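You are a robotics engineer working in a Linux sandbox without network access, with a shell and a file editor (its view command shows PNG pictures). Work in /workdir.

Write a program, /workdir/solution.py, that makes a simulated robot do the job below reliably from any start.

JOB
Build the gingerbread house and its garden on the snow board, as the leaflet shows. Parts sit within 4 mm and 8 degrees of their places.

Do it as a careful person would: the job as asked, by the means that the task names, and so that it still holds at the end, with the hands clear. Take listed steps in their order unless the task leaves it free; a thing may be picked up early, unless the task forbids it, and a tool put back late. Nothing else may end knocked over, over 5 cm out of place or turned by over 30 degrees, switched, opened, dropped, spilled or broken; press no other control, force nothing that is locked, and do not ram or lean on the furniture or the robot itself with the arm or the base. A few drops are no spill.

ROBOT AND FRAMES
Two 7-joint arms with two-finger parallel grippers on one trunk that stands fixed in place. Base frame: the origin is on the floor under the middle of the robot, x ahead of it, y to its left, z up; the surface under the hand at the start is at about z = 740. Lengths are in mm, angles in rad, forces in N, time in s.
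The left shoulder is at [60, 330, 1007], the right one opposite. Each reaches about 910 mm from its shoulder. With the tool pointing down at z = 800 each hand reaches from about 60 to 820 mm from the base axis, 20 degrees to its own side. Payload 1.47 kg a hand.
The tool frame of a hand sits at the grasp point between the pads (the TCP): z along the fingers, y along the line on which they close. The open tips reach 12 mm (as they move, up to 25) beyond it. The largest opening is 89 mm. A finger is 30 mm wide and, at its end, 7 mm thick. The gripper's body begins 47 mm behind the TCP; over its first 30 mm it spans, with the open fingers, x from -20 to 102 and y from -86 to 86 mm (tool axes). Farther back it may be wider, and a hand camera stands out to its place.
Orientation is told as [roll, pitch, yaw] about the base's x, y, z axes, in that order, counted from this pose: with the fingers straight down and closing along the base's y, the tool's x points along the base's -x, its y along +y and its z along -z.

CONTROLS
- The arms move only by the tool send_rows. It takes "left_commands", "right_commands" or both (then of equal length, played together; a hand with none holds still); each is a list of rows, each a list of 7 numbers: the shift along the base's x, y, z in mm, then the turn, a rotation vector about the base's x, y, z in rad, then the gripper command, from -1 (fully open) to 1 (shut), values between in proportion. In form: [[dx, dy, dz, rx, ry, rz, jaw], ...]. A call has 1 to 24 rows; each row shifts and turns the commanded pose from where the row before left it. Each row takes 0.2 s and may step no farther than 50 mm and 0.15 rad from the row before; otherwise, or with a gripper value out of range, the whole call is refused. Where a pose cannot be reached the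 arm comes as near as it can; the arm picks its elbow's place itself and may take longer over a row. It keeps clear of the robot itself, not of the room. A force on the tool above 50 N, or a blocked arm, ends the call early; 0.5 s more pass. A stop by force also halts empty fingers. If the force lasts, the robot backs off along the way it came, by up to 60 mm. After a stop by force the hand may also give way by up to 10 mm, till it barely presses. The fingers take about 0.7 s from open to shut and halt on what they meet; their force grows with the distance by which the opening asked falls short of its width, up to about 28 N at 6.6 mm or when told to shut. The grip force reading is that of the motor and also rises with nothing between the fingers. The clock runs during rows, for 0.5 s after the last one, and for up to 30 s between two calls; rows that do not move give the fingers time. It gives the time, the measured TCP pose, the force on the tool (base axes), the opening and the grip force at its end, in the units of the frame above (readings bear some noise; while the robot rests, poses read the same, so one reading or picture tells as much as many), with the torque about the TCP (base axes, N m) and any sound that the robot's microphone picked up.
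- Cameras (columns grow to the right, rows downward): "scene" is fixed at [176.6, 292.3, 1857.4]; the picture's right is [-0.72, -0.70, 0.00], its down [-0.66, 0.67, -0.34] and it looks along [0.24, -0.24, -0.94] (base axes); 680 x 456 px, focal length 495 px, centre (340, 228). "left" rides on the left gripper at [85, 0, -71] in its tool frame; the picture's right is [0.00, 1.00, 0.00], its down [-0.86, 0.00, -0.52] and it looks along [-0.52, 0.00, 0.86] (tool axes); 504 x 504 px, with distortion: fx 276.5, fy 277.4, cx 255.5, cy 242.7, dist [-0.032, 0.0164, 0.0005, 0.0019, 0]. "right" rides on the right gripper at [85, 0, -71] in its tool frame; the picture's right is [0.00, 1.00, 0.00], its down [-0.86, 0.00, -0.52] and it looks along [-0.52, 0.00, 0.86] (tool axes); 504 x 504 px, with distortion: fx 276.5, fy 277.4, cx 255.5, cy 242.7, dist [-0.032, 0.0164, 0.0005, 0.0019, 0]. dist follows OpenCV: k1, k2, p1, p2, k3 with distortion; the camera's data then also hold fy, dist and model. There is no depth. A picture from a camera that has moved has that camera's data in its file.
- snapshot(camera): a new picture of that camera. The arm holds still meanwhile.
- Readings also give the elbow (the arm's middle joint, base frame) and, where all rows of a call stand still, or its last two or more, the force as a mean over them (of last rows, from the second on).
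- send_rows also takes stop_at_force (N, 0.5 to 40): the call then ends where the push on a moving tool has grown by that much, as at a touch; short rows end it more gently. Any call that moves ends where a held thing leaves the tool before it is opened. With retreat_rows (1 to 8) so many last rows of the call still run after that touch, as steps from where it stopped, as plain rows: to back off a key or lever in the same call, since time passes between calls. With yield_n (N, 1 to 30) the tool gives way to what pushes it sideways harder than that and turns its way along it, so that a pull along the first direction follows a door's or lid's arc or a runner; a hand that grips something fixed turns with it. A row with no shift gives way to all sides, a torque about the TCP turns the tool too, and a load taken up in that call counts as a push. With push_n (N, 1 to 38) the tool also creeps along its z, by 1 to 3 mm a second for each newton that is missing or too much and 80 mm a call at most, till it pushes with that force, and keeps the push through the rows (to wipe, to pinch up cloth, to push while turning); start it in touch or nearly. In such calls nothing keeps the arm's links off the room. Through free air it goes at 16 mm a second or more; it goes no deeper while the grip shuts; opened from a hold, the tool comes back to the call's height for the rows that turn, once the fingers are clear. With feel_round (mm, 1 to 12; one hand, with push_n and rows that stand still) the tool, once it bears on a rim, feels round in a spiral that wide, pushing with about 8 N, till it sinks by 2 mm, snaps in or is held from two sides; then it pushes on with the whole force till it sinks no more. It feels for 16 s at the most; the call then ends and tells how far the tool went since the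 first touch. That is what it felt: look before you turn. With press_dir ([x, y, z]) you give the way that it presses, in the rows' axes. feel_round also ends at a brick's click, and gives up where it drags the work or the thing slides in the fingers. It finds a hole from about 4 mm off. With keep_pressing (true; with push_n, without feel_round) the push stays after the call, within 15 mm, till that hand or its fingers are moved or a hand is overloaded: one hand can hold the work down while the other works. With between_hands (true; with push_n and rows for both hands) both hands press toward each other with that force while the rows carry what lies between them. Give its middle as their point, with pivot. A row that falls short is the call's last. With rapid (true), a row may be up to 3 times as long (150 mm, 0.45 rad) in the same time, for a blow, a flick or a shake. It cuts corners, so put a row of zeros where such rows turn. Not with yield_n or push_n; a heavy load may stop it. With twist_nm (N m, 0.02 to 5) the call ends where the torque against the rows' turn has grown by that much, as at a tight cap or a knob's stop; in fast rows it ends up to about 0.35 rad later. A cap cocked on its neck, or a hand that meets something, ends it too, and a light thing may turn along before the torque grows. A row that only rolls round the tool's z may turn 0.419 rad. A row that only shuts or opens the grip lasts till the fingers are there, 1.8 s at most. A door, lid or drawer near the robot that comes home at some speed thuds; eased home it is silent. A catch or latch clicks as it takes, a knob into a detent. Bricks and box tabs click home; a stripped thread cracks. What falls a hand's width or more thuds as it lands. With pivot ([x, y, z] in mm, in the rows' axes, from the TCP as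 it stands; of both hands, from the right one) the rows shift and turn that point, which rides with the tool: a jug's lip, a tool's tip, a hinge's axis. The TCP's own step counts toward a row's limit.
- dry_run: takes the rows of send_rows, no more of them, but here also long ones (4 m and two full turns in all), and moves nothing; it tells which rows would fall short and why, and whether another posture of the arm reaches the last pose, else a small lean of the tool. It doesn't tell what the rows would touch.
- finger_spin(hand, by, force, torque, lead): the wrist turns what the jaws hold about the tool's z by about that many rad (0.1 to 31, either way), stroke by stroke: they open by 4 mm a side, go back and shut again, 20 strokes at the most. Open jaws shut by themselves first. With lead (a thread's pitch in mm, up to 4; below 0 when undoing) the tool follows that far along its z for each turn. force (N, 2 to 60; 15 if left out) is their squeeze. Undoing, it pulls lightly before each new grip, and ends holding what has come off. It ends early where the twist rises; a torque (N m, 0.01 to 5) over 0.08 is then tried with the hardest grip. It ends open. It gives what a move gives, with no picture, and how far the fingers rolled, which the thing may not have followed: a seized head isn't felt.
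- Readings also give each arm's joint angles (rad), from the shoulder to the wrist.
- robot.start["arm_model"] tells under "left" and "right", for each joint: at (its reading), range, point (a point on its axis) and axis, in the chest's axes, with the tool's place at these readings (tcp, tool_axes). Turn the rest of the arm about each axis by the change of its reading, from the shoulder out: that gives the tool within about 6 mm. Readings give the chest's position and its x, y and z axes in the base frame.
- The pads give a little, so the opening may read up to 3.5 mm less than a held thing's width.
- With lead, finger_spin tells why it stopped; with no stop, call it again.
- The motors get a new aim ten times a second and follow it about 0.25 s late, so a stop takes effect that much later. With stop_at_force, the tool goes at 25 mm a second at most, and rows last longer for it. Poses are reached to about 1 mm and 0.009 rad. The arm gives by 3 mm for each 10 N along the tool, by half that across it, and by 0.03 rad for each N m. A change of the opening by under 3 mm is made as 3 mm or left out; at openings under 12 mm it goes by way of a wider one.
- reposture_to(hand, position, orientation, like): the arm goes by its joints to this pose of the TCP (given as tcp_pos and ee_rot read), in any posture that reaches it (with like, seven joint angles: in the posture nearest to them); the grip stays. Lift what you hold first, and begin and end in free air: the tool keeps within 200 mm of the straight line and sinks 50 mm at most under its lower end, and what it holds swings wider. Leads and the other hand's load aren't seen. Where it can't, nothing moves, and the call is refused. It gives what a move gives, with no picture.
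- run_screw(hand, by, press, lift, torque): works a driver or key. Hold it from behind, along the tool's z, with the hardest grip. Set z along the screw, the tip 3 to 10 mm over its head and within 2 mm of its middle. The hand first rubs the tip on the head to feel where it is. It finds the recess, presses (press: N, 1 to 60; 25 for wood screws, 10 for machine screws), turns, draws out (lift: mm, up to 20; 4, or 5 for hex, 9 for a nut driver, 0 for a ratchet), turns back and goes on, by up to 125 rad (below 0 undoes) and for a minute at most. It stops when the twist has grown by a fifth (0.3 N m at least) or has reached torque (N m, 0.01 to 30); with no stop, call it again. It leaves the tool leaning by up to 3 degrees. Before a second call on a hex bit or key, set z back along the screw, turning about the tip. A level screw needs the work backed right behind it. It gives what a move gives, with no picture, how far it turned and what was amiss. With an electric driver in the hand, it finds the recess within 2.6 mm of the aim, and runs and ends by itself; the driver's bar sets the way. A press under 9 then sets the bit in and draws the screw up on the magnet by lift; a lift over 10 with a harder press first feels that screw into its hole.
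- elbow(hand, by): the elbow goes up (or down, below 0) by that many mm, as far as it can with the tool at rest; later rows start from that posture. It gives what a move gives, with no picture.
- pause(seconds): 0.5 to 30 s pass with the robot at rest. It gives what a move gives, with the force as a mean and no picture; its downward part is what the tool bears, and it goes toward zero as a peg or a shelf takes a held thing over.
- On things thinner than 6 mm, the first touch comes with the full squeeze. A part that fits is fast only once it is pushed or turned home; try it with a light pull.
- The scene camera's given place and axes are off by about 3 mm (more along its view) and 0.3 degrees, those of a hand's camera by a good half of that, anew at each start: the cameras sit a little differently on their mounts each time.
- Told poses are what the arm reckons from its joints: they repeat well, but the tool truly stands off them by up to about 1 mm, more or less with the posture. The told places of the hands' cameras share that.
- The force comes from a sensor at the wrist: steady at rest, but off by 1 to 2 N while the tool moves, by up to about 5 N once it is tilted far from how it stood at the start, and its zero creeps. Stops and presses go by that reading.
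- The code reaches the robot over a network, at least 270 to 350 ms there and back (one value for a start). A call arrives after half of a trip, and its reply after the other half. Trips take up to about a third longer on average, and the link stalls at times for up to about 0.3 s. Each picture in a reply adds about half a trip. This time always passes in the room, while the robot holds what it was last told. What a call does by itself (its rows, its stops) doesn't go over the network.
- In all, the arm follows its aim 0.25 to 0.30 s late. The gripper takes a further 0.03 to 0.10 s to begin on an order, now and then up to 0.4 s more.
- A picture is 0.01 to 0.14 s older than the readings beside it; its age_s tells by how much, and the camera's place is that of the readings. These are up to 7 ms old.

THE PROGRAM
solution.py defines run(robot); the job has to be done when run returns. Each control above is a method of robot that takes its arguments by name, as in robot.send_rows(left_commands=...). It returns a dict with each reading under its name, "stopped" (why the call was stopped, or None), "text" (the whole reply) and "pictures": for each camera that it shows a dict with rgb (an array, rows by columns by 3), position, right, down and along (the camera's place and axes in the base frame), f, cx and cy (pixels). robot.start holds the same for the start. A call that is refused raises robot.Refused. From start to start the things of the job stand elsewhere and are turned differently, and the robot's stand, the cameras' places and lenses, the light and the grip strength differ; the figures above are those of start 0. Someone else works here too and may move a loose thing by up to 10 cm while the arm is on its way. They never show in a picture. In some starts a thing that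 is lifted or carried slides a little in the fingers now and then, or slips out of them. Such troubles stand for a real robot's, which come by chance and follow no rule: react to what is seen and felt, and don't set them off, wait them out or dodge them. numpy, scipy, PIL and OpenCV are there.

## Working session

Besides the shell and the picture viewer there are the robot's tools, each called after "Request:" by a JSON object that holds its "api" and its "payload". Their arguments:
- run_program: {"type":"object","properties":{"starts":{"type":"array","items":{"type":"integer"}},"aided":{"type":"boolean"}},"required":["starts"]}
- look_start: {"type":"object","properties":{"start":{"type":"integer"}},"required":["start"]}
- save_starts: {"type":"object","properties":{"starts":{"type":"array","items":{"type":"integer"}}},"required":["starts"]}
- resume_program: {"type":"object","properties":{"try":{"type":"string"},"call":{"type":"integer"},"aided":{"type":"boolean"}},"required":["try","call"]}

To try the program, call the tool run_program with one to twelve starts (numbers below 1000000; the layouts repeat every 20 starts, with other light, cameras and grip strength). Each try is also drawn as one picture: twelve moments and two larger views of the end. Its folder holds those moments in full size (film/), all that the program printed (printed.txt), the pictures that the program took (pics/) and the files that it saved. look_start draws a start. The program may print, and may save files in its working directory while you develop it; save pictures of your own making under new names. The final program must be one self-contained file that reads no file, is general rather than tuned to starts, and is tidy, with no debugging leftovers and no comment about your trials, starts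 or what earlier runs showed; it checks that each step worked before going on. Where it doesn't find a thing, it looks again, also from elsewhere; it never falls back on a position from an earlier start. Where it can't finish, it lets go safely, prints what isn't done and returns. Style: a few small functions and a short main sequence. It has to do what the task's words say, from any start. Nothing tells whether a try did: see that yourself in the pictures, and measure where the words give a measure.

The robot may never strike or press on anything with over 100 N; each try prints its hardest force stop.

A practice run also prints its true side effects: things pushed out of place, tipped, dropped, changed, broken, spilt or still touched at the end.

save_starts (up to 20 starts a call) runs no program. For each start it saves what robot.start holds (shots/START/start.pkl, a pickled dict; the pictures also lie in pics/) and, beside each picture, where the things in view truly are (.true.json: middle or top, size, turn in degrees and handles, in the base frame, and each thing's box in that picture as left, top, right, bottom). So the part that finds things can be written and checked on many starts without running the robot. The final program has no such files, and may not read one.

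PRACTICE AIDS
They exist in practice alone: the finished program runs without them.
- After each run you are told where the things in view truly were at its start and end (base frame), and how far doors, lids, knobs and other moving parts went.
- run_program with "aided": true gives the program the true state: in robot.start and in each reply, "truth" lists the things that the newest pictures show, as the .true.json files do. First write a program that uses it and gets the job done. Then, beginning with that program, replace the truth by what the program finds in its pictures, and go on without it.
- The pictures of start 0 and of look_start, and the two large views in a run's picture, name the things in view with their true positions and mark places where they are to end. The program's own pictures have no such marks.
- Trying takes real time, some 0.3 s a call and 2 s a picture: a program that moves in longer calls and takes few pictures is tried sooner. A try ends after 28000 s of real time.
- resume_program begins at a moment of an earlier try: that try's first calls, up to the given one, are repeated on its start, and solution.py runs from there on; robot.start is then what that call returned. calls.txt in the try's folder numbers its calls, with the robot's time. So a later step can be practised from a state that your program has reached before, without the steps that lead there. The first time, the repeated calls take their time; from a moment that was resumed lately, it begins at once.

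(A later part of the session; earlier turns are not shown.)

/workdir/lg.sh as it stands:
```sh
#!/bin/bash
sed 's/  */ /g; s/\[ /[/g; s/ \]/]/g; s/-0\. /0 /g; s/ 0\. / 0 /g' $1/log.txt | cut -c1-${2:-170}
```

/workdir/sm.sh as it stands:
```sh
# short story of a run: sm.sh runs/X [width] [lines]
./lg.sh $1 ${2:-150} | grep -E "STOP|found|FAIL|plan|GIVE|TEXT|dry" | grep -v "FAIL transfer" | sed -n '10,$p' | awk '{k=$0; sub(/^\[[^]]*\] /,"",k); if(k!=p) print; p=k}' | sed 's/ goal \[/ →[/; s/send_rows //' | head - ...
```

```bash
cd /workdir && for s in 164 165 166; do echo "--- $s"; ./sm.sh runs/024_start$s 160 70 | grep -v "found roof.* 0\.[01][0-9] " | grep -v "FAIL test"; done
```

```text
--- 164
[22.2 c14 p2] plan gable: left cost 0.26 grip 0 →[0. 68. -12. 0 0. 180.]
[125.2 c48 p6] plan gable: left cost 0.09 grip 0 →[0. -22. -12. 0 0. 180.]
[197.8 c82 p10] plan side wall: left cost 0.35 grip 0 →[43. 23. 0 0. 0 -90.]
[232.7 c99 p12] STOP test drop in row 1 of 3
[267.4 c117 p15] found side wall None [473.7 72.7 779.7 85.2 58.3 89.9] 0.46 true: [-21. -14.3 -8.8] yaw -84 tilt 0/87
[316.8 c124 p15] FAIL no grip reaches both its place and its goal true: [-21. -14.3 -8.8] yaw -84 tilt 0/87
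[350.0 c142 p18] found side wall None [468.9 72.6 813.4 166.5 2.8 99.8] 0.22 true: [-46.6 48.2 8.] yaw 89 tilt 0/166
[387.4 c145 p18] STOP stopped in row 21 (left hand): the force on the tool passed its limit at 50 N (the readings are from after the stop); the comman
[387.4 c145 p18] TEXT ['stops so far: 1, the hardest at 50 N']
[387.4 c145 p18] FAIL stopped in row 21 (left hand): the force on the tool passed its limit at 50 N (the readings are from after the stop); the commanded pose i
[388.7 c146 p18] TEXT ['stops so far: 1, the hardest at 50 N']
[419.3 c163 p21] found side wall None [568.1 83.8 808.7 -177.5 -0.1 -81.5] 0.18 true: [43. 42.7 -14.1] yaw 88 tilt 0/178
[451.5 c164 p21] TEXT ['stops so far: 1, the hardest at 50 N']
[460.1 c167 p21] STOP stopped in row 9 (left hand): the force on the tool passed its limit at 50 N (the readings are from after the stop); the command
[460.1 c167 p21] TEXT ['stops so far: 2, the hardest at 50 N']
[460.1 c167 p21] FAIL stopped in row 9 (left hand): the force on the tool passed its limit at 50 N (the readings are from after the stop); the commanded pose is
[461.4 c168 p21] TEXT ['stops so far: 2, the hardest at 50 N']
[490.9 c184 p24] found side wall None [484.1 71.1 758. 3.1 -2.8 -80.6] 0.23 true: [44.1 44.1 -2.5] yaw 89 tilt 0/4
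[523.1 c185 p24] TEXT ['stops so far: 2, the hardest at 50 N']
[527.2 c187 p24] STOP stopped in row 15 (left hand): the force on the tool passed its limit at 83 N (the readings are from after the stop); the comman
[527.2 c187 p24] TEXT ['stops so far: 3, the hardest at 83 N']
[527.2 c187 p24] FAIL stopped in row 15 (left hand): the force on the tool passed its limit at 83 N (the readings are from after the stop); the commanded pose i
[528.5 c188 p24] TEXT ['stops so far: 3, the hardest at 83 N']
[559.4 c205 p27] found side wall None [481.1 73.5 813.6 178.9 -0.2 98.5] 0.30 true: [-44.8 45.3 -5.7] yaw 90 tilt 0/179
[591.5 c206 p27] TEXT ['stops so far: 3, the hardest at 83 N']
[596.8 c208 p27] STOP stopped in row 21 (left hand): the force on the tool passed its limit at 88 N (the readings are from after the stop); the comman
[596.8 c208 p27] TEXT ['stops so far: 4, the hardest at 88 N']
[596.8 c208 p27] FAIL stopped in row 21 (left hand): the force on the tool passed its limit at 88 N (the readings are from after the stop); the commanded pose i
[598.9 c209 p27] TEXT ['stops so far: 4, the hardest at 88 N']
[628.0 c225 p30] found side wall None [572. 86.2 752.7 -3.2 -0.1 98.8] 0.15 true: [-43.8 43.1 9.9] yaw 89 tilt 0/3
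[638.6 c227 p30] TEXT ['stops so far: 4, the hardest at 88 N']
[668.2 c241 p32] found side wall None [473.8 70.7 819.3 -179.2 -0.1 -74.6] 0.18 true: [49.3 -48.4 0.1] yaw 83 tilt 0/179
[673.8 c242 p32] TEXT ['stops so far: 4, the hardest at 88 N']
[698.1 c257 p35] found side wall None [533.8 36.1 757.7 0.2 0 -171.8] 0.25 true: [-0.2 0.3 2.3] yaw -0 tilt 0/0
[730.5 c258 p35] TEXT ['stops so far: 4, the hardest at 88 N']
[742.7 c263 p35] FAIL no grip reaches both its place and its goal true: [-0.2 0.3 2.3] yaw -0 tilt 0/0
[744.0 c264 p35] TEXT ['stops so far: 4, the hardest at 88 N']
[780.7 c283 p38] found side wall None [482.6 73.1 812.7 -179.5 -0.3 98.2] 0.23 true: [-44. 44.8 -7.9] yaw -89 tilt 0/179
[812.9 c284 p38] TEXT ['stops so far: 4, the hardest at 88 N']
[818.9 c286 p38] STOP stopped in row 24 (left hand): the force on the tool passed its limit at 50 N (the readings are from after the stop); the comman
[818.9 c286 p38] TEXT ['stops so far: 5, the hardest at 88 N']
[818.9 c286 p38] FAIL stopped in row 24 (left hand): the force on the tool passed its limit at 50 N (the readings are from after the stop); the commanded pose i
[820.2 c287 p38] TEXT ['stops so far: 5, the hardest at 88 N']
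[853.9 c305 p41] found side wall None [502.4 22.4 750.7 -12.2 -52.2 18.6] 0.24 true: [51.5 3.5 -31.5] yaw -11 tilt 0/53
[889.7 c307 p41] TEXT ['stops so far: 5, the hardest at 88 N']
[906.1 c314 p41] FAIL no grip reaches both its place and its goal true: [51.5 3.5 -31.5] yaw -11 tilt 0/53
[907.4 c315 p41] TEXT ['stops so far: 5, the hardest at 88 N']
[939.4 c332 p44] found side wall None [479.7 116.7 788. -24.6 73. -104.6] 0.24 true: [17.1 38.5 56.5] yaw -67 tilt 0/75
[974.4 c334 p44] TEXT ['stops so far: 5, the hardest at 88 N']
[992.5 c341 p44] FAIL no grip reaches both its place and its goal true: [17.1 38.5 56.5] yaw -67 tilt 0/75
[993.8 c342 p44] TEXT ['stops so far: 5, the hardest at 88 N']
[997.5 c343 p44] GIVE UP side wall
[997.5 c343 p44] plan side wall: left cost 0.32 grip 0 →[-43. 23. 0 0. 0 -90.]
[1000.8 c344 p44] TEXT ['stops so far: 5, the hardest at 88 N']
[1025.7 c358 p46] found snow board None [504.5 75.2 759. 0.2 0 -81.7] 0.48 
[1031.3 c360 p46] TEXT ['stops so far: 5, the hardest at 88 N']
[1063.5 c376 p49] plan door: left cost 0.85 grip 3 →[0. -35. -12. 0 0. 0.]
[1067.7 c377 p49] TEXT ['stops so far: 5, the hardest at 88 N']
[1133.2 c408 p53] plan roof panel: right cost 0.40 grip 2 →[33.6 23. 88.9 45. 0 90.]
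[1141.3 c410 p53] TEXT ['stops so far: 5, the hardest at 88 N']
[1174.8 c427 p55] STOP test drop in row 1 of 3
[1174.8 c427 p55] TEXT ['stops so far: 5, the hardest at 88 N']
[1176.1 c428 p55] TEXT ['stops so far: 5, the hardest at 88 N']
[1209.8 c446 p58] found roof panel None [535.8 8.7 801.2 62.6 0 7.8] 0.28 true: [-0.4 1.5 3.] yaw 0 tilt 60/63
[1209.8 c446 p58] plan roof panel: right cost 0.94 grip 0 →[33.6 23. 88.9 45. 0 90.]
[1227.5 c448 p58] TEXT ['stops so far: 5, the hardest at 88 N']
[1285.8 c479 p62] plan roof panel: left cost 0.43 grip 0 →[-33.6 23. 88.9 45. 0 -90.]
[1292.3 c481 p62] TEXT ['stops so far: 5, the hardest at 88 N']
--- 165
[23.6 c14 p2] plan gable: left cost 0.28 grip 9 →[0. 68. -12. 0 0. 0.]
[115.0 c45 p6] plan gable: left cost 0.10 grip 9 →[0. -22. -12. 0 0. 0.]
[146.4 c61 p8] STOP test drop in row 1 of 3
[182.6 c80 p11] found gable snow board [462.9 40. 748. -0.3 0.1 -89.5] 0.49 true: [0.8 0.8 0.7] yaw -0 tilt 0/0
[182.6 c80 p11] plan side wall: left cost 0.47 grip 9 →[43. 23. 0 0. 0 90.]
[255.9 c111 p15] plan side wall: left cost 0.43 grip 9 →[-43. 23. 0 0. 0 90.]
[320.3 c141 p19] plan door: right cost 1.20 grip 0 →[0. -35. -12. 0 0. 180.]
[370.2 c164 p21] STOP test drop in row 2 of 3
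[414.2 c185 p24] found door None [491.6 40.3 856.5 -158.8 22.6 -69.] 0.16 true: [-0.3 53.1 24.4] yaw -15 tilt 29/149
[456.4 c201 p26] found door None [442.8 23.4 807.1 73.2 62.5 159.4] 0.18 true: [13.6 -15.9 0.2] yaw -63 tilt 29/82
[487.4 c217 p29] found door None [524.4 19. 823.6 88.9 33.6 -179.7] 0.15 true: [75.9 11.9 6.6] yaw -84 tilt 29/89
[528.6 c233 p31] found door None [447.3 34.6 783.4 21.7 36.8 122.] 0.19 true: [5.9 -9.7 -9.8] yaw -26 tilt 29/42
[558.6 c249 p34] found door None [443.1 34.7 779.3 -29.7 -29.2 -46.7] 0.27 true: [-0.2 11.7 -6.4] yaw -37 tilt 29/41
[558.6 c249 p34] plan door: right cost 2.03 grip 4 →[0. -35. -12. 0 0. 0.]
[600.1 c267 p35] FAIL the fingers missed it true: [-3.2 11.7 -5.9] yaw -36 tilt 29/39
[647.8 c289 p38] found door None [504.4 12.1 812.9 90. -0.2 -164.8] 0.16 true: [42.4 -38. 20.9] yaw 75 tilt 60/90
[701.8 c296 p38] FAIL no grip reaches both its place and its goal true: [42.4 -38. 20.9] yaw 75 tilt 60/90
[734.8 c315 p41] found door None [481.1 51.6 825.1 81.4 -40.3 91.8] 0.17 true: [-32.9 -32.7 -66.4] yaw -2 tilt 60/83
[734.8 c315 p41] plan door: right cost 4.80 grip 17 →[340. -180. 740. 0 0. -135.]
[773.8 c322 p42] FAIL it is not in its place true: [-32.9 -32.7 -66.4] yaw -2 tilt 60/83
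[822.2 c344 p45] found door None [450.8 25.7 769.7 -43.4 -67.4 -57.] 0.13 true: [-3.1 -5.5 -6.] yaw -33 tilt 60/74
[869.0 c361 p47] found door None [443.9 21.1 820.9 53.4 78.6 141.1] 0.20 true: [47.7 -12.4 -6.4] yaw -51 tilt 60/83
[899.9 c378 p50] found door None [455. 28.2 761.4 -31.5 -45.4 -47.2] 0.16 true: [-4. -2.7 -4.3] yaw -43 tilt 60/53
[899.9 c378 p50] FAIL no grip reaches both its place and its goal true: [-4. -2.7 -4.3] yaw -43 tilt 60/53
[962.8 c395 p53] found door None [522.7 80.3 826.1 40.2 -63.5 34.3] 0.19 true: [-80.1 42. -4.9] yaw 56 tilt 60/70
[1018.9 c403 p53] FAIL no grip reaches both its place and its goal true: [-80.1 42. -4.9] yaw 56 tilt 60/70
[1052.8 c421 p56] found door None [451.2 78. 809.6 -131.6 -88.7 -144.8] 0.14 true: [-34.2 -1.3 -1.5] yaw 55 tilt 60/91
[1092.2 c436 p58] found door None [443.1 20.9 823.6 61.8 80.2 149.4] 0.18 true: [49.4 -13.1 -4.6] yaw -59 tilt 60/85
[1121.9 c451 p61] found door None [453.4 37.7 767.1 44.1 42.2 136.3] 0.16 true: [2.8 4.4 -16.] yaw -46 tilt 60/58
[1163.4 c467 p63] found door None [447. 17.8 821.6 90.2 67.7 176.5] 0.21 true: [42.7 -18.5 2.4] yaw -86 tilt 60/90
[1196.0 c483 p66] found door None [532.2 76. 812.8 76.5 -37.2 0.4] 0.16 true: [-88.5 13.2 -0.7] yaw 90 tilt 60/79
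[1251.4 c491 p66] FAIL no grip reaches both its place and its goal true: [-88.5 13.2 -0.7] yaw 90 tilt 60/79
[1285.5 c509 p69] found door None [451.1 26.9 775.5 -27.9 -60.4 -67.8] 0.15 true: [-11.2 -1.9 -9.9] yaw -22 tilt 60/64
[1325.3 c524 p71] found door None [457.9 26.7 793.3 -39.1 -55.2 -36.2] 0.16 true: [-26.5 7.1 -16.4] yaw -54 tilt 60/64
[1357.3 c540 p74] found door None [455.2 30.6 761.5 -27.1 -43.1 -50.5] 0.15 true: [-4.1 -2.7 -6.4] yaw -40 tilt 60/49
[1399.5 c556 p76] found door None [447. 18.9 814.8 -47.9 -76. -41.3] 0.19 true: [-43. 11. -5.8] yaw -49 tilt 60/81
[1431.9 c572 p79] found door None [526. 75.5 821.2 89.7 -31. 0.5] 0.17 true: [-89.2 -0.5 -5.2] yaw 89 tilt 60/90
[1487.9 c580 p79] FAIL no grip reaches both its place and its goal true: [-89.2 -0.5 -5.2] yaw 89 tilt 60/90
[1522.0 c598 p82] found door None [446. 21.1 825. 129.1 67.2 -150.1] 0.19 true: [39.2 -13.3 10.5] yaw 60 tilt 60/104
[1522.0 c598 p82] FAIL no grip reaches both its place and its goal true: [39.2 -13.3 10.5] yaw 60 tilt 60/104
[1583.0 c614 p85] found door None [473.7 59.6 815.9 111.1 -13.7 104.1] 0.10 true: [-13.1 -45.4 -39.6] yaw -14 tilt 60/110
[1625.2 c630 p87] found door None [449.1 20.4 797.9 88. 31.3 177.4] 0.18 true: [12.3 -20.3 -1.] yaw -87 tilt 60/88
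[1658.2 c646 p90] found door None [528.6 18.9 818.7 90.3 15.4 -179.6] 0.17 true: [87.2 -21.1 1.7] yaw 90 tilt 60/90
[1658.2 c646 p90] plan door: right cost 2.89 grip 48 →[640. -470. 743. 90. 0 180.]
[1720.2 c663 p91] FAIL the fingers missed it true: [86.8 -20.6 0.2] yaw -90 tilt 60/90
[1725.3 c665 p91] GIVE UP door
[1725.3 c665 p91] plan roof panel: right cost 0.59 grip 2 →[33.6 23. 88.9 45. 0 90.]
[1791.2 c700 p95] plan roof panel: left cost 0.56 grip 0 →[-33.6 23. 88.9 45. 0 -90.]
[1834.3 c721 p97] STOP test drop in row 1 of 3
[2166.2 c861 p118] GIVE UP roof panel
[2166.2 c861 p118] plan candy stick: left cost 0.11 grip 0 →[0. 23. 131. 0 0. -90.]
[2219.1 c880 p120] STOP test drop in row 2 of 3
[2254.5 c898 p123] found candy stick None [509.5 58.8 872.1 0 3.3 -0.3] 0.29 true: -
[2310.0 c906 p123] FAIL no grip reaches both its place and its goal true: -
[2341.7 c924 p126] found candy stick None [512. 57.7 872.8 0 -3.4 -0.9] 0.27 true: -
[2399.1 c932 p126] FAIL no grip reaches both its place and its goal true: -
[2404.2 c934 p126] GIVE UP candy stick
--- 166
[32.3 c16 p2] plan gable: left cost 0.35 grip 9 →[0. 68. -12. 0 0. 180.]
[125.5 c50 p6] plan gable: left cost 0.14 grip 9 →[0. -22. -12. 0 0. 180.]
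[189.0 c83 p10] plan side wall: left cost 0.35 grip 9 →[43. 23. 0 0. 0 -90.]
[249.7 c115 p14] plan side wall: left cost 0.40 grip 9 →[-43. 23. 0 0. 0 -90.]
[286.6 c135 p16] STOP test drop in row 1 of 3
[322.0 c155 p19] found side wall snow board [478.7 -103.1 759.3 0.7 -0.2 172.1] 0.36 true: [0. -0.8 1.7] yaw -0 tilt 0/1
[322.0 c155 p19] plan door: right cost 0.99 grip 0 →[0. -35. -12. 0 0. 180.]
[360.3 c173 p21] STOP test drop in row 2 of 3
[389.9 c190 p24] found door None [558. -82.9 761.9 90. 0 34.8] 0.80 true: [-1.2 1.1 -0.2] yaw 0 tilt 90/90
[389.9 c190 p24] plan door: right cost 3.65 grip 6 →[440. 340. 740. 0 0. 180.]
[469.0 c214 p25] plan door: right cost 1.80 grip 0 →[0. -35. -12. 0 0. 180.]
[533.5 c248 p29] plan roof panel: right cost 0.44 grip 2 →[-33.6 23. 88.9 45. 0 -90.]
[565.6 c265 p31] STOP test drop in row 1 of 3
[595.5 c282 p34] found roof panel None [472.2 -127.7 802.1 64.2 -0.1 -8.4] 0.32 true: [0.2 3. 0.9] yaw 0 tilt 65/64
[630.5 c289 p34] FAIL no grip reaches both its place and its goal true: [0.2 3. 0.9] yaw 0 tilt 65/64
[663.9 c308 p37] found roof panel None [472.4 -127.6 802. 64.2 -0.4 -8.] 0.36 true: [-0.1 3. 1.1] yaw -0 tilt 64/64
[700.5 c315 p37] FAIL no grip reaches both its place and its goal true: [-0.1 3. 1.1] yaw -0 tilt 64/64
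[734.0 c334 p40] found roof panel None [470.6 -148.2 792.4 44.4 0 -7.4] 0.47 true: [-0.8 2.5 1.5] yaw -1 tilt 44/44
[734.0 c334 p40] plan roof panel: right cost 0.85 grip 0 →[-33.6 23. 88.9 45. 0 -90.]
[798.4 c365 p44] plan roof panel: left cost 0.36 grip 0 →[33.6 23. 88.9 45. 0 90.]
[859.3 c398 p48] plan candy stick: right cost 0.21 grip 1 →[0. 23. 131. 0 0. -90.]
[909.9 c422 p50] STOP test drop in row 1 of 3
[939.2 c439 p53] found candy stick snow board [485.4 -59.5 889.7 0 0.1 172.4] 0.11 true: -
[981.0 c455 p55] found candy stick None [298.2 199.9 746. 0 0 89.] 0.05 true: -
[1012.3 c469 p57] found candy stick None [301.4 515. 746. 0 0. 89.9] 0.04 true: -
[1043.0 c484 p59] found candy stick None [299.7 33.5 745.9 0 0 90.] 0.04 true: -
[1081.2 c503 p62] found candy stick snow board [484.5 -59.5 890.3 0 0 172.4] 0.10 true: -
[1114.8 c517 p64] found candy stick None [297. 172.6 778.2 0 30.7 89.2] 0.05 true: -
[1145.7 c531 p66] found candy stick None [301. 531.5 746. 0 0 90.1] 0.04 true: -
[1177.1 c546 p68] found candy stick None [300. 105.2 745.9 0 0 89.6] 0.04 true: -
[1213.0 c564 p71] found candy stick snow board [485.8 -59.4 889.8 0.3 0.1 172.3] 0.10 true: -
[1213.0 c564 p71] GIVE UP candy stick
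```

```bash
cd /workdir && ./lg.sh runs/024_start164 220 | sed -n '/c99 p12/,/c209 p27/p' | head -60; grep -n "" runs/024_start164/calls.txt | sed -n '118,147p' | cut -c1-220; ./lg.sh runs/024_start164 | wc -l; sed 's/  */ /g' runs/024_start164/log2.txt | grep "c117 " | cut -c1-230
```

```text
[232.7 c99 p12] STOP send_rows test drop in row 1 of 3
[232.7 c99 p12] FAIL transfer test drop in row 1 of 3 0.1 1.9
[232.7 c99 p12] FAIL test drop in row 1 of 3 true: [1.7 2.4 34.1] yaw 1 tilt 1/0
[237.6 c101 p12] == side wall
[267.4 c117 p15] fit snow board d [0.5 -2.3 -0.1 0 0 -0.2] share 0.87 n 1132 
[267.4 c117 p15] found side wall None [473.7 72.7 779.7 85.2 58.3 89.9] 0.46 true: [-21. -14.3 -8.8] yaw -84 tilt 0/87
[267.4 c117 p15] NO GRIP None
[315.2 c123 p15] drag left [507. 60. 832.9 180. 0 45.] [570.3 34.5 845.3 -179.8 0 45.2] [-5.5 2.1 2.4]
[316.8 c124 p15] FAIL no grip reaches both its place and its goal true: [-21. -14.3 -8.8] yaw -84 tilt 0/87
[321.8 c126 p15] == side wall
[350.0 c142 p18] fit snow board d [-0.5 7.6 0 0. 0 3.] share 0.13 n 1216 
[350.0 c142 p18] found side wall None [468.9 72.6 813.4 166.5 2.8 99.8] 0.22 true: [-46.6 48.2 8.] yaw 89 tilt 0/166
[350.0 c142 p18] NO GRIP None
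[387.4 c145 p18] STOP send_rows stopped in row 21 (left hand): the force on the tool passed its limit at 50 N (the readings are from after the stop); the commanded pose is now the measured one
[387.4 c145 p18] TEXT ['stops so far: 1, the hardest at 50 N']
[387.4 c145 p18] FAIL stopped in row 21 (left hand): the force on the tool passed its limit at 50 N (the readings are from after the stop); the commanded pose is now the measured one true: [-46.6 48.2 8.] yaw 89 tilt 0/1
[388.7 c146 p18] TEXT ['stops so far: 1, the hardest at 50 N']
[392.4 c147 p18] TEXT ['stops so far: 1, the hardest at 50 N']
[392.4 c147 p18] == side wall
[394.1 c148 p18] TEXT ['stops so far: 1, the hardest at 50 N']
[399.1 c150 p18] TEXT ['stops so far: 1, the hardest at 50 N']
[400.4 c151 p18] TEXT ['stops so far: 1, the hardest at 50 N']
[402.1 c153 p19] TEXT ['stops so far: 1, the hardest at 50 N']
[408.2 c155 p19] TEXT ['stops so far: 1, the hardest at 50 N']
[409.3 c156 p19] TEXT ['stops so far: 1, the hardest at 50 N']
[410.7 c157 p19] TEXT ['stops so far: 1, the hardest at 50 N']
[412.3 c159 p20] TEXT ['stops so far: 1, the hardest at 50 N']
[418.0 c161 p20] TEXT ['stops so far: 1, the hardest at 50 N']
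[419.3 c162 p20] TEXT ['stops so far: 1, the hardest at 50 N']
[419.3 c163 p21] fit snow board d [0.1 10.7 -0.1 0 0 2.9] share 0.15 n 1053 
[419.3 c163 p21] found side wall None [568.1 83.8 808.7 -177.5 -0.1 -81.5] 0.18 true: [43. 42.7 -14.1] yaw 88 tilt 0/178
[419.3 c163 p21] NO GRIP None
[451.5 c164 p21] TEXT ['stops so far: 1, the hardest at 50 N']
[457.5 c166 p21] TEXT ['stops so far: 1, the hardest at 50 N']
[460.1 c167 p21] STOP send_rows stopped in row 9 (left hand): the force on the tool passed its limit at 50 N (the readings are from after the stop); the commanded pose is now the measured one
[460.1 c167 p21] TEXT ['stops so far: 2, the hardest at 50 N']
[460.1 c167 p21] FAIL stopped in row 9 (left hand): the force on the tool passed its limit at 50 N (the readings are from after the stop); the commanded pose is now the measured one true: [43. 42.7 -14.1] yaw 88 tilt 0/1
[461.4 c168 p21] TEXT ['stops so far: 2, the hardest at 50 N']
[465.0 c169 p21] TEXT ['stops so far: 2, the hardest at 50 N']
[465.0 c169 p21] == side wall
[466.7 c170 p21] TEXT ['stops so far: 2, the hardest at 50 N']
[472.6 c172 p21] TEXT ['stops so far: 2, the hardest at 50 N']
[473.9 c173 p21] TEXT ['stops so far: 2, the hardest at 50 N']
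[475.6 c175 p22] TEXT ['stops so far: 2, the hardest at 50 N']
[481.2 c177 p22] TEXT ['stops so far: 2, the hardest at 50 N']
[482.6 c178 p22] TEXT ['stops so far: 2, the hardest at 50 N']
[484.3 c180 p23] TEXT ['stops so far: 2, the hardest at 50 N']
[489.6 c182 p23] TEXT ['stops so far: 2, the hardest at 50 N']
[490.9 c183 p23] TEXT ['stops so far: 2, the hardest at 50 N']
[490.9 c184 p24] fit snow board d [-0.8 8.1 0 0 0. 3.] share 0.11 n 1280 
[490.9 c184 p24] found side wall None [484.1 71.1 758. 3.1 -2.8 -80.6] 0.23 true: [44.1 44.1 -2.5] yaw 89 tilt 0/4
[490.9 c184 p24] NO GRIP None
[523.1 c185 p24] TEXT ['stops so far: 2, the hardest at 50 N']
[527.2 c187 p24] STOP send_rows stopped in row 15 (left hand): the force on the tool passed its limit at 83 N (the readings are from after the stop); the commanded pose is now the measured one
[527.2 c187 p24] TEXT ['stops so far: 3, the hardest at 83 N']
[527.2 c187 p24] FAIL stopped in row 15 (left hand): the force on the tool passed its limit at 83 N (the readings are from after the stop); the commanded pose is now the measured one true: [44.1 44.1 -2.5] yaw 89 tilt 0/
[528.5 c188 p24] TEXT ['stops so far: 3, the hardest at 83 N']
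[532.2 c189 p24] TEXT ['stops so far: 3, the hardest at 83 N']
[532.2 c189 p24] == side wall
[534.3 c190 p24] TEXT ['stops so far: 3, the hardest at 83 N']
118:118 267.8 s snapshot
119:119 299.6 s send_rows
120:120 300.0 s dry_run
121:121 302.7 s send_rows
122:122 308.4 s send_rows
123:123 310.7 s send_rows
124:124 315.2 s send_rows
125:125 316.8 s send_rows
126:126 318.1 s send_rows
127:127 321.8 s send_rows
128:128 323.5 s send_rows
129:129 324.0 s dry_run
130:130 329.7 s send_rows
131:131 332.0 s send_rows
132:132 333.3 s pause
133:133 333.7 s snapshot
134:134 335.0 s send_rows
135:135 335.4 s dry_run
136:136 340.3 s send_rows
137:137 341.6 s pause
138:138 341.9 s snapshot
139:139 343.3 s send_rows
140:140 343.8 s dry_run
141:141 348.6 s send_rows
142:142 350.0 s pause
143:143 350.3 s snapshot
144:144 382.2 s send_rows
145:145 382.5 s dry_run
146:146 387.4 s send_rows
147:147 388.7 s send_rows
845
[ 267.4 c117 p15] find side wall None [465.7 54.9 822.1 88.8 81.3 105.7] like [0.65 0.53 0.49] sharp [0.4 0.43 0.39] shares [0. 0.16 0.12] -> 0.01 true: [ 28.9 -17.1 -2.3] yaw 80 tilt 0/90
[ 267.4 c117 p15] find side wall None [492.2 134.7 867.5 66.5 -0.2 5.7] like [0.49 0.23 0.53] sharp [0.42 0.34 0.66] shares [0. 0.05 0.28] -> 0.02 true: [ -4.8 -103.5 16.3] yaw 0 tilt 0/67
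[ 267.4 c117 p15] find side wall None [488.7 45.4 857.8 77.4 0.1 178.3] like [0.6 0.39 0.49] sharp [0.54 0.4 0.3 ] shares [0.45 0.21 0.07] -> 0.04 true: [ -7. -66.4 -38.9] yaw 8 tilt 0/77
[ 267.4 c117 p15] find side wall None [463.4 119.5 869.2 71.2 9.3 17.1] like [0.61 0.23 0.47] sharp [0.6 0.37 0.43] shares [0. 0.29 0.16] -> 0.01 true: [ 23.6 -95.6 16.7] yaw -11 tilt 0/71
[ 267.4 c117 p15] find side wall None [500.5 54.2 823.4 -7.8 -6.4 11.9] like [0.61 0.35 0.41] sharp [0.44 0.46 0.47] shares [0.17 0.42 0.24] -> 0.02 true: [ -8.6 2.1 -61.6] yaw -6 tilt 0/10
[ 267.4 c117 p15] find side wall None [473.7 72.7 779.7 85.2 58.3 89.9] like [0.56 0.79 0.49] sharp [0.41 1.26 0.57] shares [0.13 1. 0.15] -> 0.46 true: [-21. -14.3 -8.8] yaw -84 tilt 0/87
[ 267.4 c117 p15] find side wall None [503.1 95.8 745.5 31.3 6.6 9.6] like [0.65 0.74 0.44] sharp [0.36 0.99 0.39] shares [0. 0.71 0.56] -> 0.22 true: [-19.6 -14.1 29.5] yaw -4 tilt 0/32
[ 267.4 c117 p15] find side wall None [496.6 51.3 757.3 -0.3 0.3 6. ] like [0.71 0.71 0.65] sharp [0.68 1.2 0.72] shares [0.63 1. 0.89] -> 0.30 true: [-0.8 -0.4 3.7] yaw 0 tilt 0/0
[ 267.4 c117 p15] find side wall None [484. 79.6 769.6 31.9 10.2 11.7] like [0.64 0.74 0.57] sharp [0.45 1.08 0.66] shares [0.13 0.98 0.27] -> 0.26 true: [ 2. -14.2 4.8] yaw -6 tilt 0/33
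[ 267.4 c117 p15] find side wall None [ 500.8 37.6 784.8 118.6 -7. -170.5] like [0.63 0.75 0.6 ] sharp [0.39 0.85 0.61] shares [0.4 0.65 0.26] -> 0.15 true: [ 3.3 11.9 -20.5] yaw -3 tilt 0/118
[ 267.4 c117 p15] find side wall None [532. 79.3 782.2 77. 59.2 -98.1] like [0.64 0.5 0.38] sharp [0.41 0.48 0.31] shares [0.1 0.23 0.37] -> 0.02 true: [ 9.4 25. 8.3] yaw -76 tilt 0/83
[ 267.4 c117 p15] find side wall snow board [496.6 51.2 758.8 0. 0.2 5.5] like [0.72 0.71 0.65] sharp [0.67 1.18 0.64] shares [0.33 0.99 0.72] -> 0.43 true: [-0.8 -0.1 2.2] yaw 1 tilt 0/0
[ 267.4 c117 p15] find side wall wall rack [ 562.7 412. 746.6 -0.2 -0.1 -107. ] like [0.14 0.12 0.02] sharp [0.46 0.4 0.4 ] shares [0.07 0. 0. ] -> 0.00 true: [ -0. -37.5 0.2] yaw -0 tilt 0/0
```

```bash
cd /workdir && cat mv.py; python3 mv.py 3 504 024_start164:13 024_start164:14 024_start164:15 024_start164:16 024_start164:17 024_start164:18
```

```text
# python3 mv.py cols size run:pic run:pic ...
from dev import *
cols,size=int(sys.argv[1]),int(sys.argv[2]); ims=[]
for a in sys.argv[3:]:
    d,k=a.split(':'); d=glob.glob(f'runs/{d}*')[0] if '/' not in d else d
    p=load(pics(d)[int(k)-1]); im=up(p['rgb']) if p['rgb'].shape[0]==504 else p['rgb'][:,112:568].copy()
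    im=cv2.resize(im,(size,size),interpolation=cv2.INTER_CUBIC); cv2.putText(im,a,(5,20),0,.6,(255,0,0),2); ims.append(im)
tile(ims,cols)
```

View /workdir/tmp/a.png

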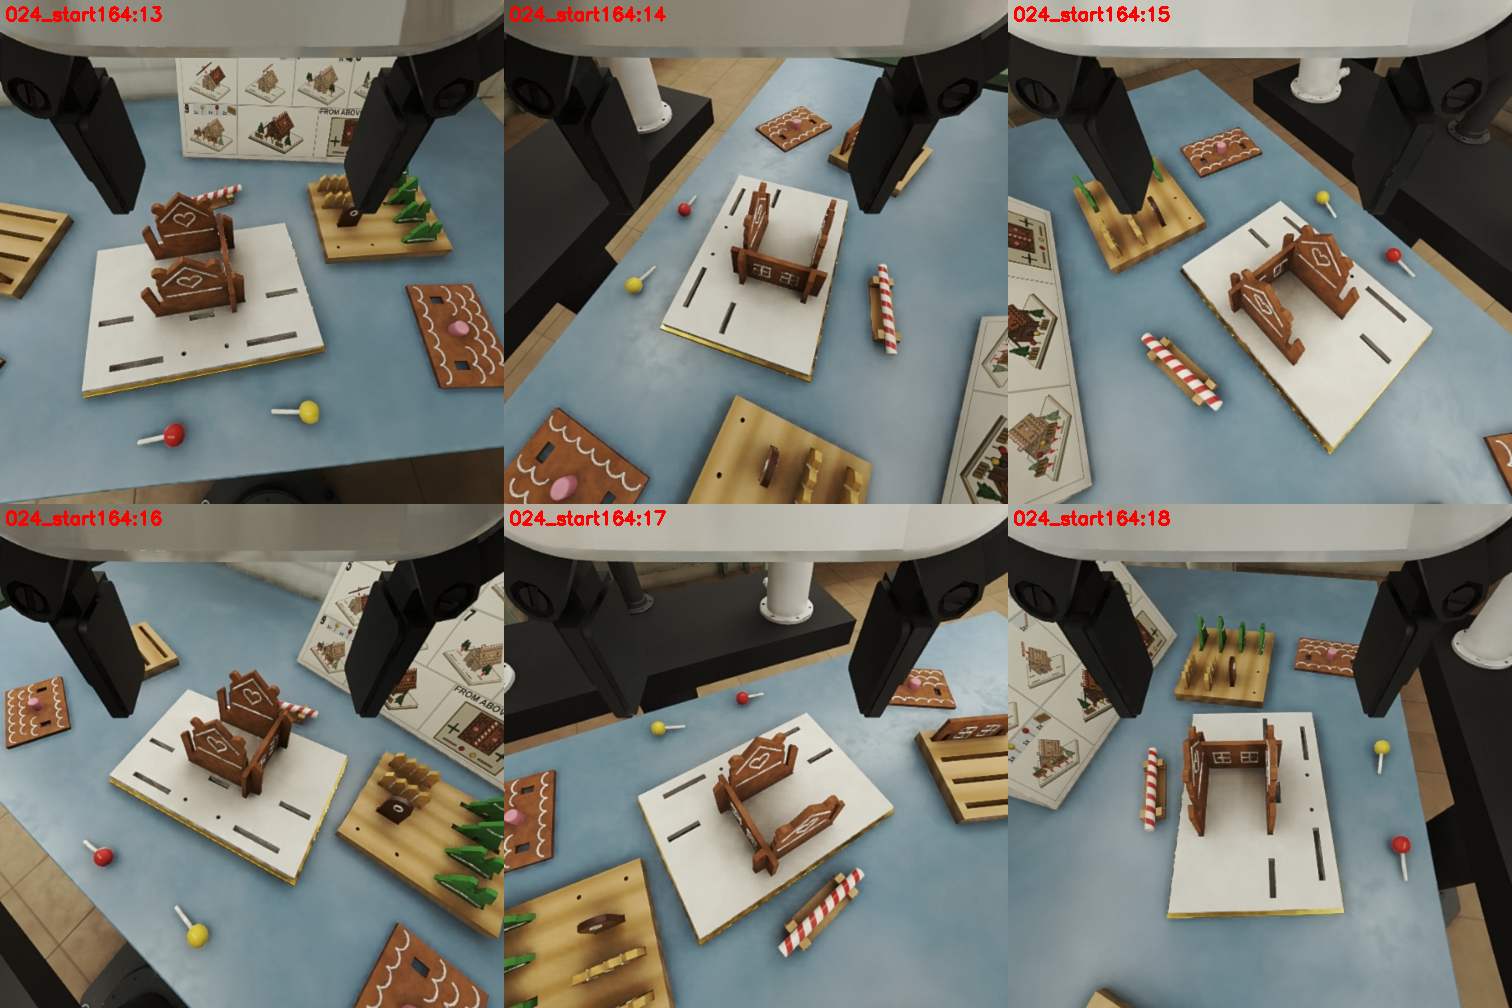

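```bash
cd /workdir && sed -i 's/grep -v "FAIL transfer"/grep -v "FAIL transfer\\|stops so far\\|FAIL test"/' sm.sh && ./sm.sh runs/024_start164 150 200 | sed -n '/c479/,$p' | grep -v "found roof.* 0\.[01][0-9] " | head -24; for s in 167 168; do echo "--- $s"; ./sm.sh runs/024_start$s 150 100 | grep -v "found roof.* 0\.[01][0-9] " | sed -n '/STOP/,$p'; done
```

```text
[1285.8 c479 p62] plan roof panel: left cost 0.43 grip 0 →[-33.6 23. 88.9 45. 0 -90.]
[1326.4 c499 p64] STOP test drop in row 1 of 3
[1678.3 c647 p85] GIVE UP roof panel
[1678.3 c647 p85] plan candy stick: left cost 0.45 grip 2 →[0. 23. 131. -10. 0 -90.]
[1727.3 c665 p87] STOP test drop in row 1 of 3
[1760.7 c683 p90] found candy stick None [590.7 98.4 842.5 0 -49. 168.7] 0.15 true: -
[1804.4 c699 p92] found candy stick None [637. 94.6 776.6 0 -29. 174.9] 0.25 true: -
[1836.3 c716 p95] found candy stick None [470.9 85.8 862.5 0 46.9 -125.2] 0.16 true: -
[1894.7 c724 p95] FAIL no grip reaches both its place and its goal true: -
[1928.5 c743 p98] found candy stick None [517.7 96.1 873.1 0 -1.4 -172.] 0.28 true: -
[1928.5 c743 p98] plan candy stick: left cost 1.05 grip 6 →[0. 23. 131. -20. 0 -90.]
[2021.9 c792 p105] found candy stick None [464.1 88.4 859.9 0 37.1 -163.1] 0.23 true: -
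[2079.4 c800 p105] FAIL no grip reaches both its place and its goal true: -
[2110.4 c817 p108] found candy stick None [512.8 96.4 869.8 0 -0.7 8.1] 0.31 true: -
[2166.0 c825 p108] FAIL no grip reaches both its place and its goal true: -
[2194.7 c842 p111] found candy stick None [419.1 101.3 800.3 0 -62.6 -17.7] 0.14 true: -
[2235.0 c858 p113] found candy stick None [887.9 -477.6 773.1 0 25.4 -53.4] 0.19 true: -
[2271.5 c876 p116] found candy stick None [965. -487.7 746. 0 0. 175.3] 0.17 true: -
[2271.5 c876 p116] FAIL no grip reaches both its place and its goal true: -
[2339.2 c895 p119] found candy stick None [933.9 -480.2 785.5 0 39.1 -20.4] 0.19 true: -
[2339.2 c895 p119] FAIL no grip reaches both its place and its goal true: -
[2401.7 c913 p122] found candy stick None [932.9 -476.4 782.6 0 -35.7 148.6] 0.15 true: -
[2438.2 c927 p124] found candy stick None [630.6 92.2 780.7 0 -33.5 177.1] 0.22 true: -
[2470.6 c943 p127] found candy stick None [383.7 31.5 760.5 0 13.3 -169.6] 0.13 true: -
--- 167
[85.7 c29 p3] STOP stopped in row 14 (left hand): the held thing left the tool; the commanded pose is now the measured one
[85.7 c29 p3] TEXT ['heard: thud']
[85.7 c29 p3] FAIL stopped in row 14 (left hand): the held thing left the tool; the commanded pose is now the measured one true: [-284.5 69.5 -106.6] 
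[120.6 c48 p6] found gable None [531.1 42. 758.6 90.1 0 -75.5] 0.73 true: [0.4 4.5 -0.9] yaw -1 tilt 90/90
[120.6 c48 p6] plan gable: left cost 3.63 grip 18 →[0. 68. -12. 0 0. 180.]
[213.1 c88 p10] plan gable: left cost 0.14 grip 9 →[0. -22. -12. 0 0. 0.]
[279.0 c119 p14] plan side wall: left cost 0.40 grip 9 →[43. 23. 0 0. 0 90.]
[340.3 c149 p18] plan side wall: left cost 0.36 grip 9 →[-43. 23. 0 0. 0 90.]
[406.3 c181 p22] plan door: right cost 1.27 grip 0 →[0. -35. -12. 0 0. 180.]
[483.9 c216 p26] plan roof panel: right cost 1.01 grip 2 →[33.6 23. 88.9 45. 0 90.]
[552.4 c249 p30] plan roof panel: left cost 0.71 grip 0 →[-33.6 23. 88.9 45. 0 -90.]
[615.4 c281 p34] plan candy stick: left cost 0.20 grip 0 →[0. 23. 131. 0 0. -90.]
[673.2 c311 p38] plan lower tree: right cost 0.41 grip 9 →[-113. -22. -12. 0 0. 180.]
[718.7 c330 p40] STOP test drop in row 1 of 3
[761.6 c351 p43] found lower tree None [407. 115.6 751.1 -0.6 -14.6 -86.4] 0.25 true: [1.4 1.1 3.] yaw 0 tilt 15/15
[761.6 c351 p43] plan lower tree: left cost 0.32 grip 0 →[-113. -22. -12. 0 0. 0.]
[830.6 c382 p47] plan lower tree: right cost 0.40 grip 9 →[113. -22. -12. 0 0. 0.]
[901.9 c415 p51] plan upper tree: right cost 0.25 grip 9 →[-113. -22. 1. 0 0. 90.]
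[935.4 c431 p53] STOP test drop in row 1 of 3
[979.8 c452 p56] found upper tree snow board [408.5 117.3 759.9 -0.8 0.5 1.5] 0.25 true: [0.2 0.2 1.1] yaw -1 tilt 0/1
[979.8 c452 p56] plan upper tree: right cost 0.13 grip 9 →[113. -22. 1. 0 0. 90.]
[1016.6 c467 p57] STOP stopped in row 8 (right hand): the held thing left the tool; the commanded pose is now the measured one
[1016.6 c467 p57] TEXT ['heard: thud']
[1016.6 c467 p57] FAIL stopped in row 8 (right hand): the held thing left the tool; the commanded pose is now the measured one true: [30.1 9.5 -221.7]
[1046.3 c483 p60] found upper tree None [508.4 -332.3 759.5 90. -0.1 -92.1] 0.61 true: [0.9 1.5 -2.6] yaw 1 tilt 90/90
[1046.3 c483 p60] plan upper tree: right cost 3.41 grip 18 →[113. -22. 1. 0 0. -90.]
[1119.5 c514 p64] plan fence: right cost 0.68 grip 1 →[-85. -82. -12. 0 0. 180.]
[1159.8 c531 p66] STOP test drop in row 2 of 3
[1205.8 c552 p69] found fence None [480.9 238.4 772.1 103.4 1.7 103.8] 0.10 true: [-117.3 -46.4 -162.3] yaw 2 tilt 90/103
[1249.7 c568 p71] found fence None [461.2 -212.8 794.3 141.2 1.4 88.6] 0.26 true: [-13.4 22.3 28.7] yaw 1 tilt 0/141
[1290.0 c587 p74] found fence None [437.1 -353.7 787.4 -127.3 -86.6 36.7] 0.10 true: [-10.3 72.2 105.] yaw 53 tilt 0/92
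[1332.1 c601 p76] found fence None [447.1 -213.1 797.3 158. -2.5 -90.7] 0.22 true: [12.9 -69.3 -18.8] yaw 1 tilt 0/158
[1371.2 c619 p79] found fence None [427.1 -214.3 769.8 112.7 2.1 90.7] 0.13 true: [-14.7 30.7 54.8] yaw -1 tilt 0/113
[1371.2 c619 p79] GIVE UP fence
[1371.2 c619 p79] plan fence: right cost 0.68 grip 1 →[85. -82. -12. 0 0. 180.]
[1476.0 c662 p83] plan red lollipop: right cost 2.75 grip 0 →[-27. -80. 32. 0 0. 45.]
[1530.7 c682 p85] STOP test drop in row 1 of 3
[1567.7 c701 p88] found red lollipop None [274.2 43.7 750.5 0 75.5 116.] 0.72 true: [-1.7 -0.5 -0.2] yaw 44 tilt 78/75
[1567.7 c701 p88] plan red lollipop: right cost 2.89 grip 1 →[-27. -80. 32. 0 0. 45.]
[1656.5 c736 p92] plan yellow lollipop: right cost 1.56 grip 11 →[600. -440. 751. 0 78. -90.]
[1722.0 c758 p93] plan yellow lollipop: right cost 2.21 grip 0 →[27. -80. 32. 0 0. 60.]
--- 168
[155.1 c62 p7] STOP stopped in row 11 (left hand): the held thing left the tool; the commanded pose is now the measured one
[155.1 c62 p7] FAIL stopped in row 11 (left hand): the held thing left the tool; the commanded pose is now the measured one true: [4.2 91.5 -84.1] yaw
[185.7 c79 p10] found gable None [472.5 95.9 757.2 47.3 -2. -82.7] 0.44 true: [1.1 1.4 3.2] yaw -0 tilt 48/47
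[185.7 c79 p10] plan gable: left cost 2.47 grip 21 →[0. -22. -12. 0 0. 180.]
[276.8 c122 p14] plan side wall: left cost 0.35 grip 0 →[43. 23. 0 0. 0 90.]
[334.8 c151 p18] plan side wall: left cost 0.36 grip 0 →[-43. 23. 0 0. 0 90.]
[393.3 c180 p22] plan door: left cost 0.76 grip 3 →[0. -35. -12. 0 0. 0.]
[466.1 c213 p26] plan roof panel: right cost 0.47 grip 2 →[-33.6 23. 88.9 45. 0 -90.]
[535.0 c247 p30] plan roof panel: left cost 0.58 grip 0 →[33.6 23. 88.9 45. 0 90.]
[598.8 c279 p34] plan candy stick: left cost 0.10 grip 0 →[0. 23. 131. 0 0. 90.]
[654.2 c309 p38] plan lower tree: right cost 0.16 grip 9 →[-113. -22. -12. 0 0. 180.]
[725.2 c342 p42] plan lower tree: left cost 0.95 grip 13 →[113. -22. -12. 0 0. 180.]
[768.0 c361 p44] STOP test drop in row 2 of 3
[798.5 c379 p47] found lower tree None [456.4 207.6 754.3 1.2 -15.8 -82.6] 0.27 true: [0.2 -0.9 1.3] yaw -0 tilt 16/16
[798.5 c379 p47] plan lower tree: left cost 0.22 grip 0 →[113. -22. -12. 0 0. 180.]
[862.7 c409 p51] plan upper tree: right cost 0.12 grip 9 →[-113. -22. 1. 0 0. -90.]
[924.5 c440 p55] plan upper tree: right cost 1.01 grip 9 →[113. -22. 1. 0 0. -90.]
[959.9 c456 p57] STOP test drop in row 2 of 3
[1004.2 c477 p60] found upper tree None [418.8 213.4 785. 178.5 -72.1 -171.4] 0.43 true: [2.3 -0.4 -1.] yaw -2 tilt 108/108
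[1055.1 c484 p60] FAIL no grip reaches both its place and its goal true: [2.3 -0.4 -1.] yaw -2 tilt 108/108
[1091.6 c503 p63] found upper tree None [423.1 244.1 762. 90. -0.2 -71.3] 0.68 true: [-0.4 1. -1.3] yaw 0 tilt 90/90
[1091.6 c503 p63] plan upper tree: left cost 2.55 grip 60 →[640. 46. 743. 90. 0 180.]
[1166.8 c526 p64] FAIL the left arm fell short by 6 mm and 0 degrees true: [172.4 47.9 46.8] yaw -37 tilt 0/90
[1199.3 c544 p67] found upper tree None [666.3 56.6 742.4 90. 0 -134.7] 0.98 true: [-0.2 0.6 0.4] yaw -0 tilt 90/90
[1199.3 c544 p67] plan upper tree: left cost 3.73 grip 19 →[360. 400. 740. 0 0. -135.]
[1271.2 c564 p68] plan upper tree: left cost 0.25 grip 0 →[113. -22. 1. 0 0. 90.]
[1295.6 c577 p69] FAIL the fingers missed it true: [0.7 31.4 -29.9] yaw -0 tilt 90/2
[1326.6 c594 p72] found upper tree None [355.7 401.1 741.9 90.1 0 46.7] 0.81 true: [-0.2 1.1 -0.5] yaw 0 tilt 90/90
[1326.6 c594 p72] plan upper tree: left cost 3.25 grip 18 →[113. -22. 1. 0 0. -90.]
[1392.4 c624 p76] plan fence: right cost 0.49 grip 1 →[-85. -82. -12. 0 0. 180.]
[1461.0 c657 p80] plan fence: left cost 2.11 grip 3 →[85. -82. -12. 0 0. 0.]
[1509.3 c677 p82] STOP test drop in row 1 of 3
[1539.0 c694 p85] found fence None [524.9 197.9 764.2 79.4 0.6 -82.5] 0.27 true: [1.6 -0.9 3.6] yaw -0 tilt 72/79
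[1539.0 c694 p85] plan fence: left cost 2.59 grip 34 →[640. 102. 743. 90. 0 0.]
[1604.1 c713 p86] plan fence: right cost 2.87 grip 8 →[640. 80. 740. 0 0. 180.]
[1686.0 c736 p87] plan fence: left cost 0.42 grip 5 →[85. -82. -12. 0 0. 0.]
[1762.0 c771 p91] plan red lollipop: right cost 1.91 grip 11 →[440. -400. 751. 0 78. 90.]
[1841.0 c794 p92] plan red lollipop: left cost 2.68 grip 0 →[-27. -80. 32. 0 0. 120.]
[1920.2 c829 p96] plan yellow lollipop: right cost 3.31 grip 0 →[27. -80. 32. 0 0. 45.]
[1968.8 c851 p98] STOP test drop in row 2 of 3
[2008.3 c871 p101] found yellow lollipop None [559.4 148.9 749.9 -180. 69.2 116.3] 0.35 true: [0.7 -1.7 0.2] yaw 59 tilt 106/111
[2059.9 c879 p101] FAIL no grip reaches both its place and its goal true: [0.7 -1.7 0.2] yaw 59 tilt 106/111
[2089.8 c896 p104] found yellow lollipop None [558.5 148.9 750. -180. 73.5 116.] 0.39 true: [-1.3 -0.6 -0.4] yaw 58 tilt 106/106
[2089.8 c896 p104] FAIL no grip reaches both its place and its goal true: [-1.3 -0.6 -0.4] yaw 58 tilt 106/106
[2150.7 c913 p107] found yellow lollipop None [558.7 149.1 749.7 -180. 69.1 115.9] 0.36 true: [-0.2 -0.9 -0.5] yaw 58 tilt 106/111
[2200.1 c920 p107] FAIL no grip reaches both its place and its goal true: [-0.2 -0.9 -0.5] yaw 58 tilt 106/111
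[2232.5 c938 p110] found yellow lollipop None [568.3 172.1 749.4 0 79.6 -68.7] 0.73 true: [-1.5 -0.5 0.4] yaw -88 tilt 78/80
[2232.5 c938 p110] plan yellow lollipop: left cost 3.19 grip 18 →[640. 80. 751. 0 78. -135.]
[2289.3 c954 p111] STOP stopped in row 24 (left hand): the held thing left the tool; the commanded pose is now the measured one
[2289.3 c954 p111] TEXT ['heard: thud']
[2289.3 c954 p111] FAIL stopped in row 24 (left hand): the held thing left the tool; the commanded pose is now the measured one true: [37.9 -131.1 -12
[2319.8 c972 p114] found yellow lollipop None [590.2 94.3 750.9 0 79.8 37.1] 0.66 true: [-2.1 -0.2 -0.1] yaw -71 tilt 86/80
[2319.8 c972 p114] plan yellow lollipop: left cost 2.52 grip 1 →[27. -80. 32. 0 0. 60.]
```

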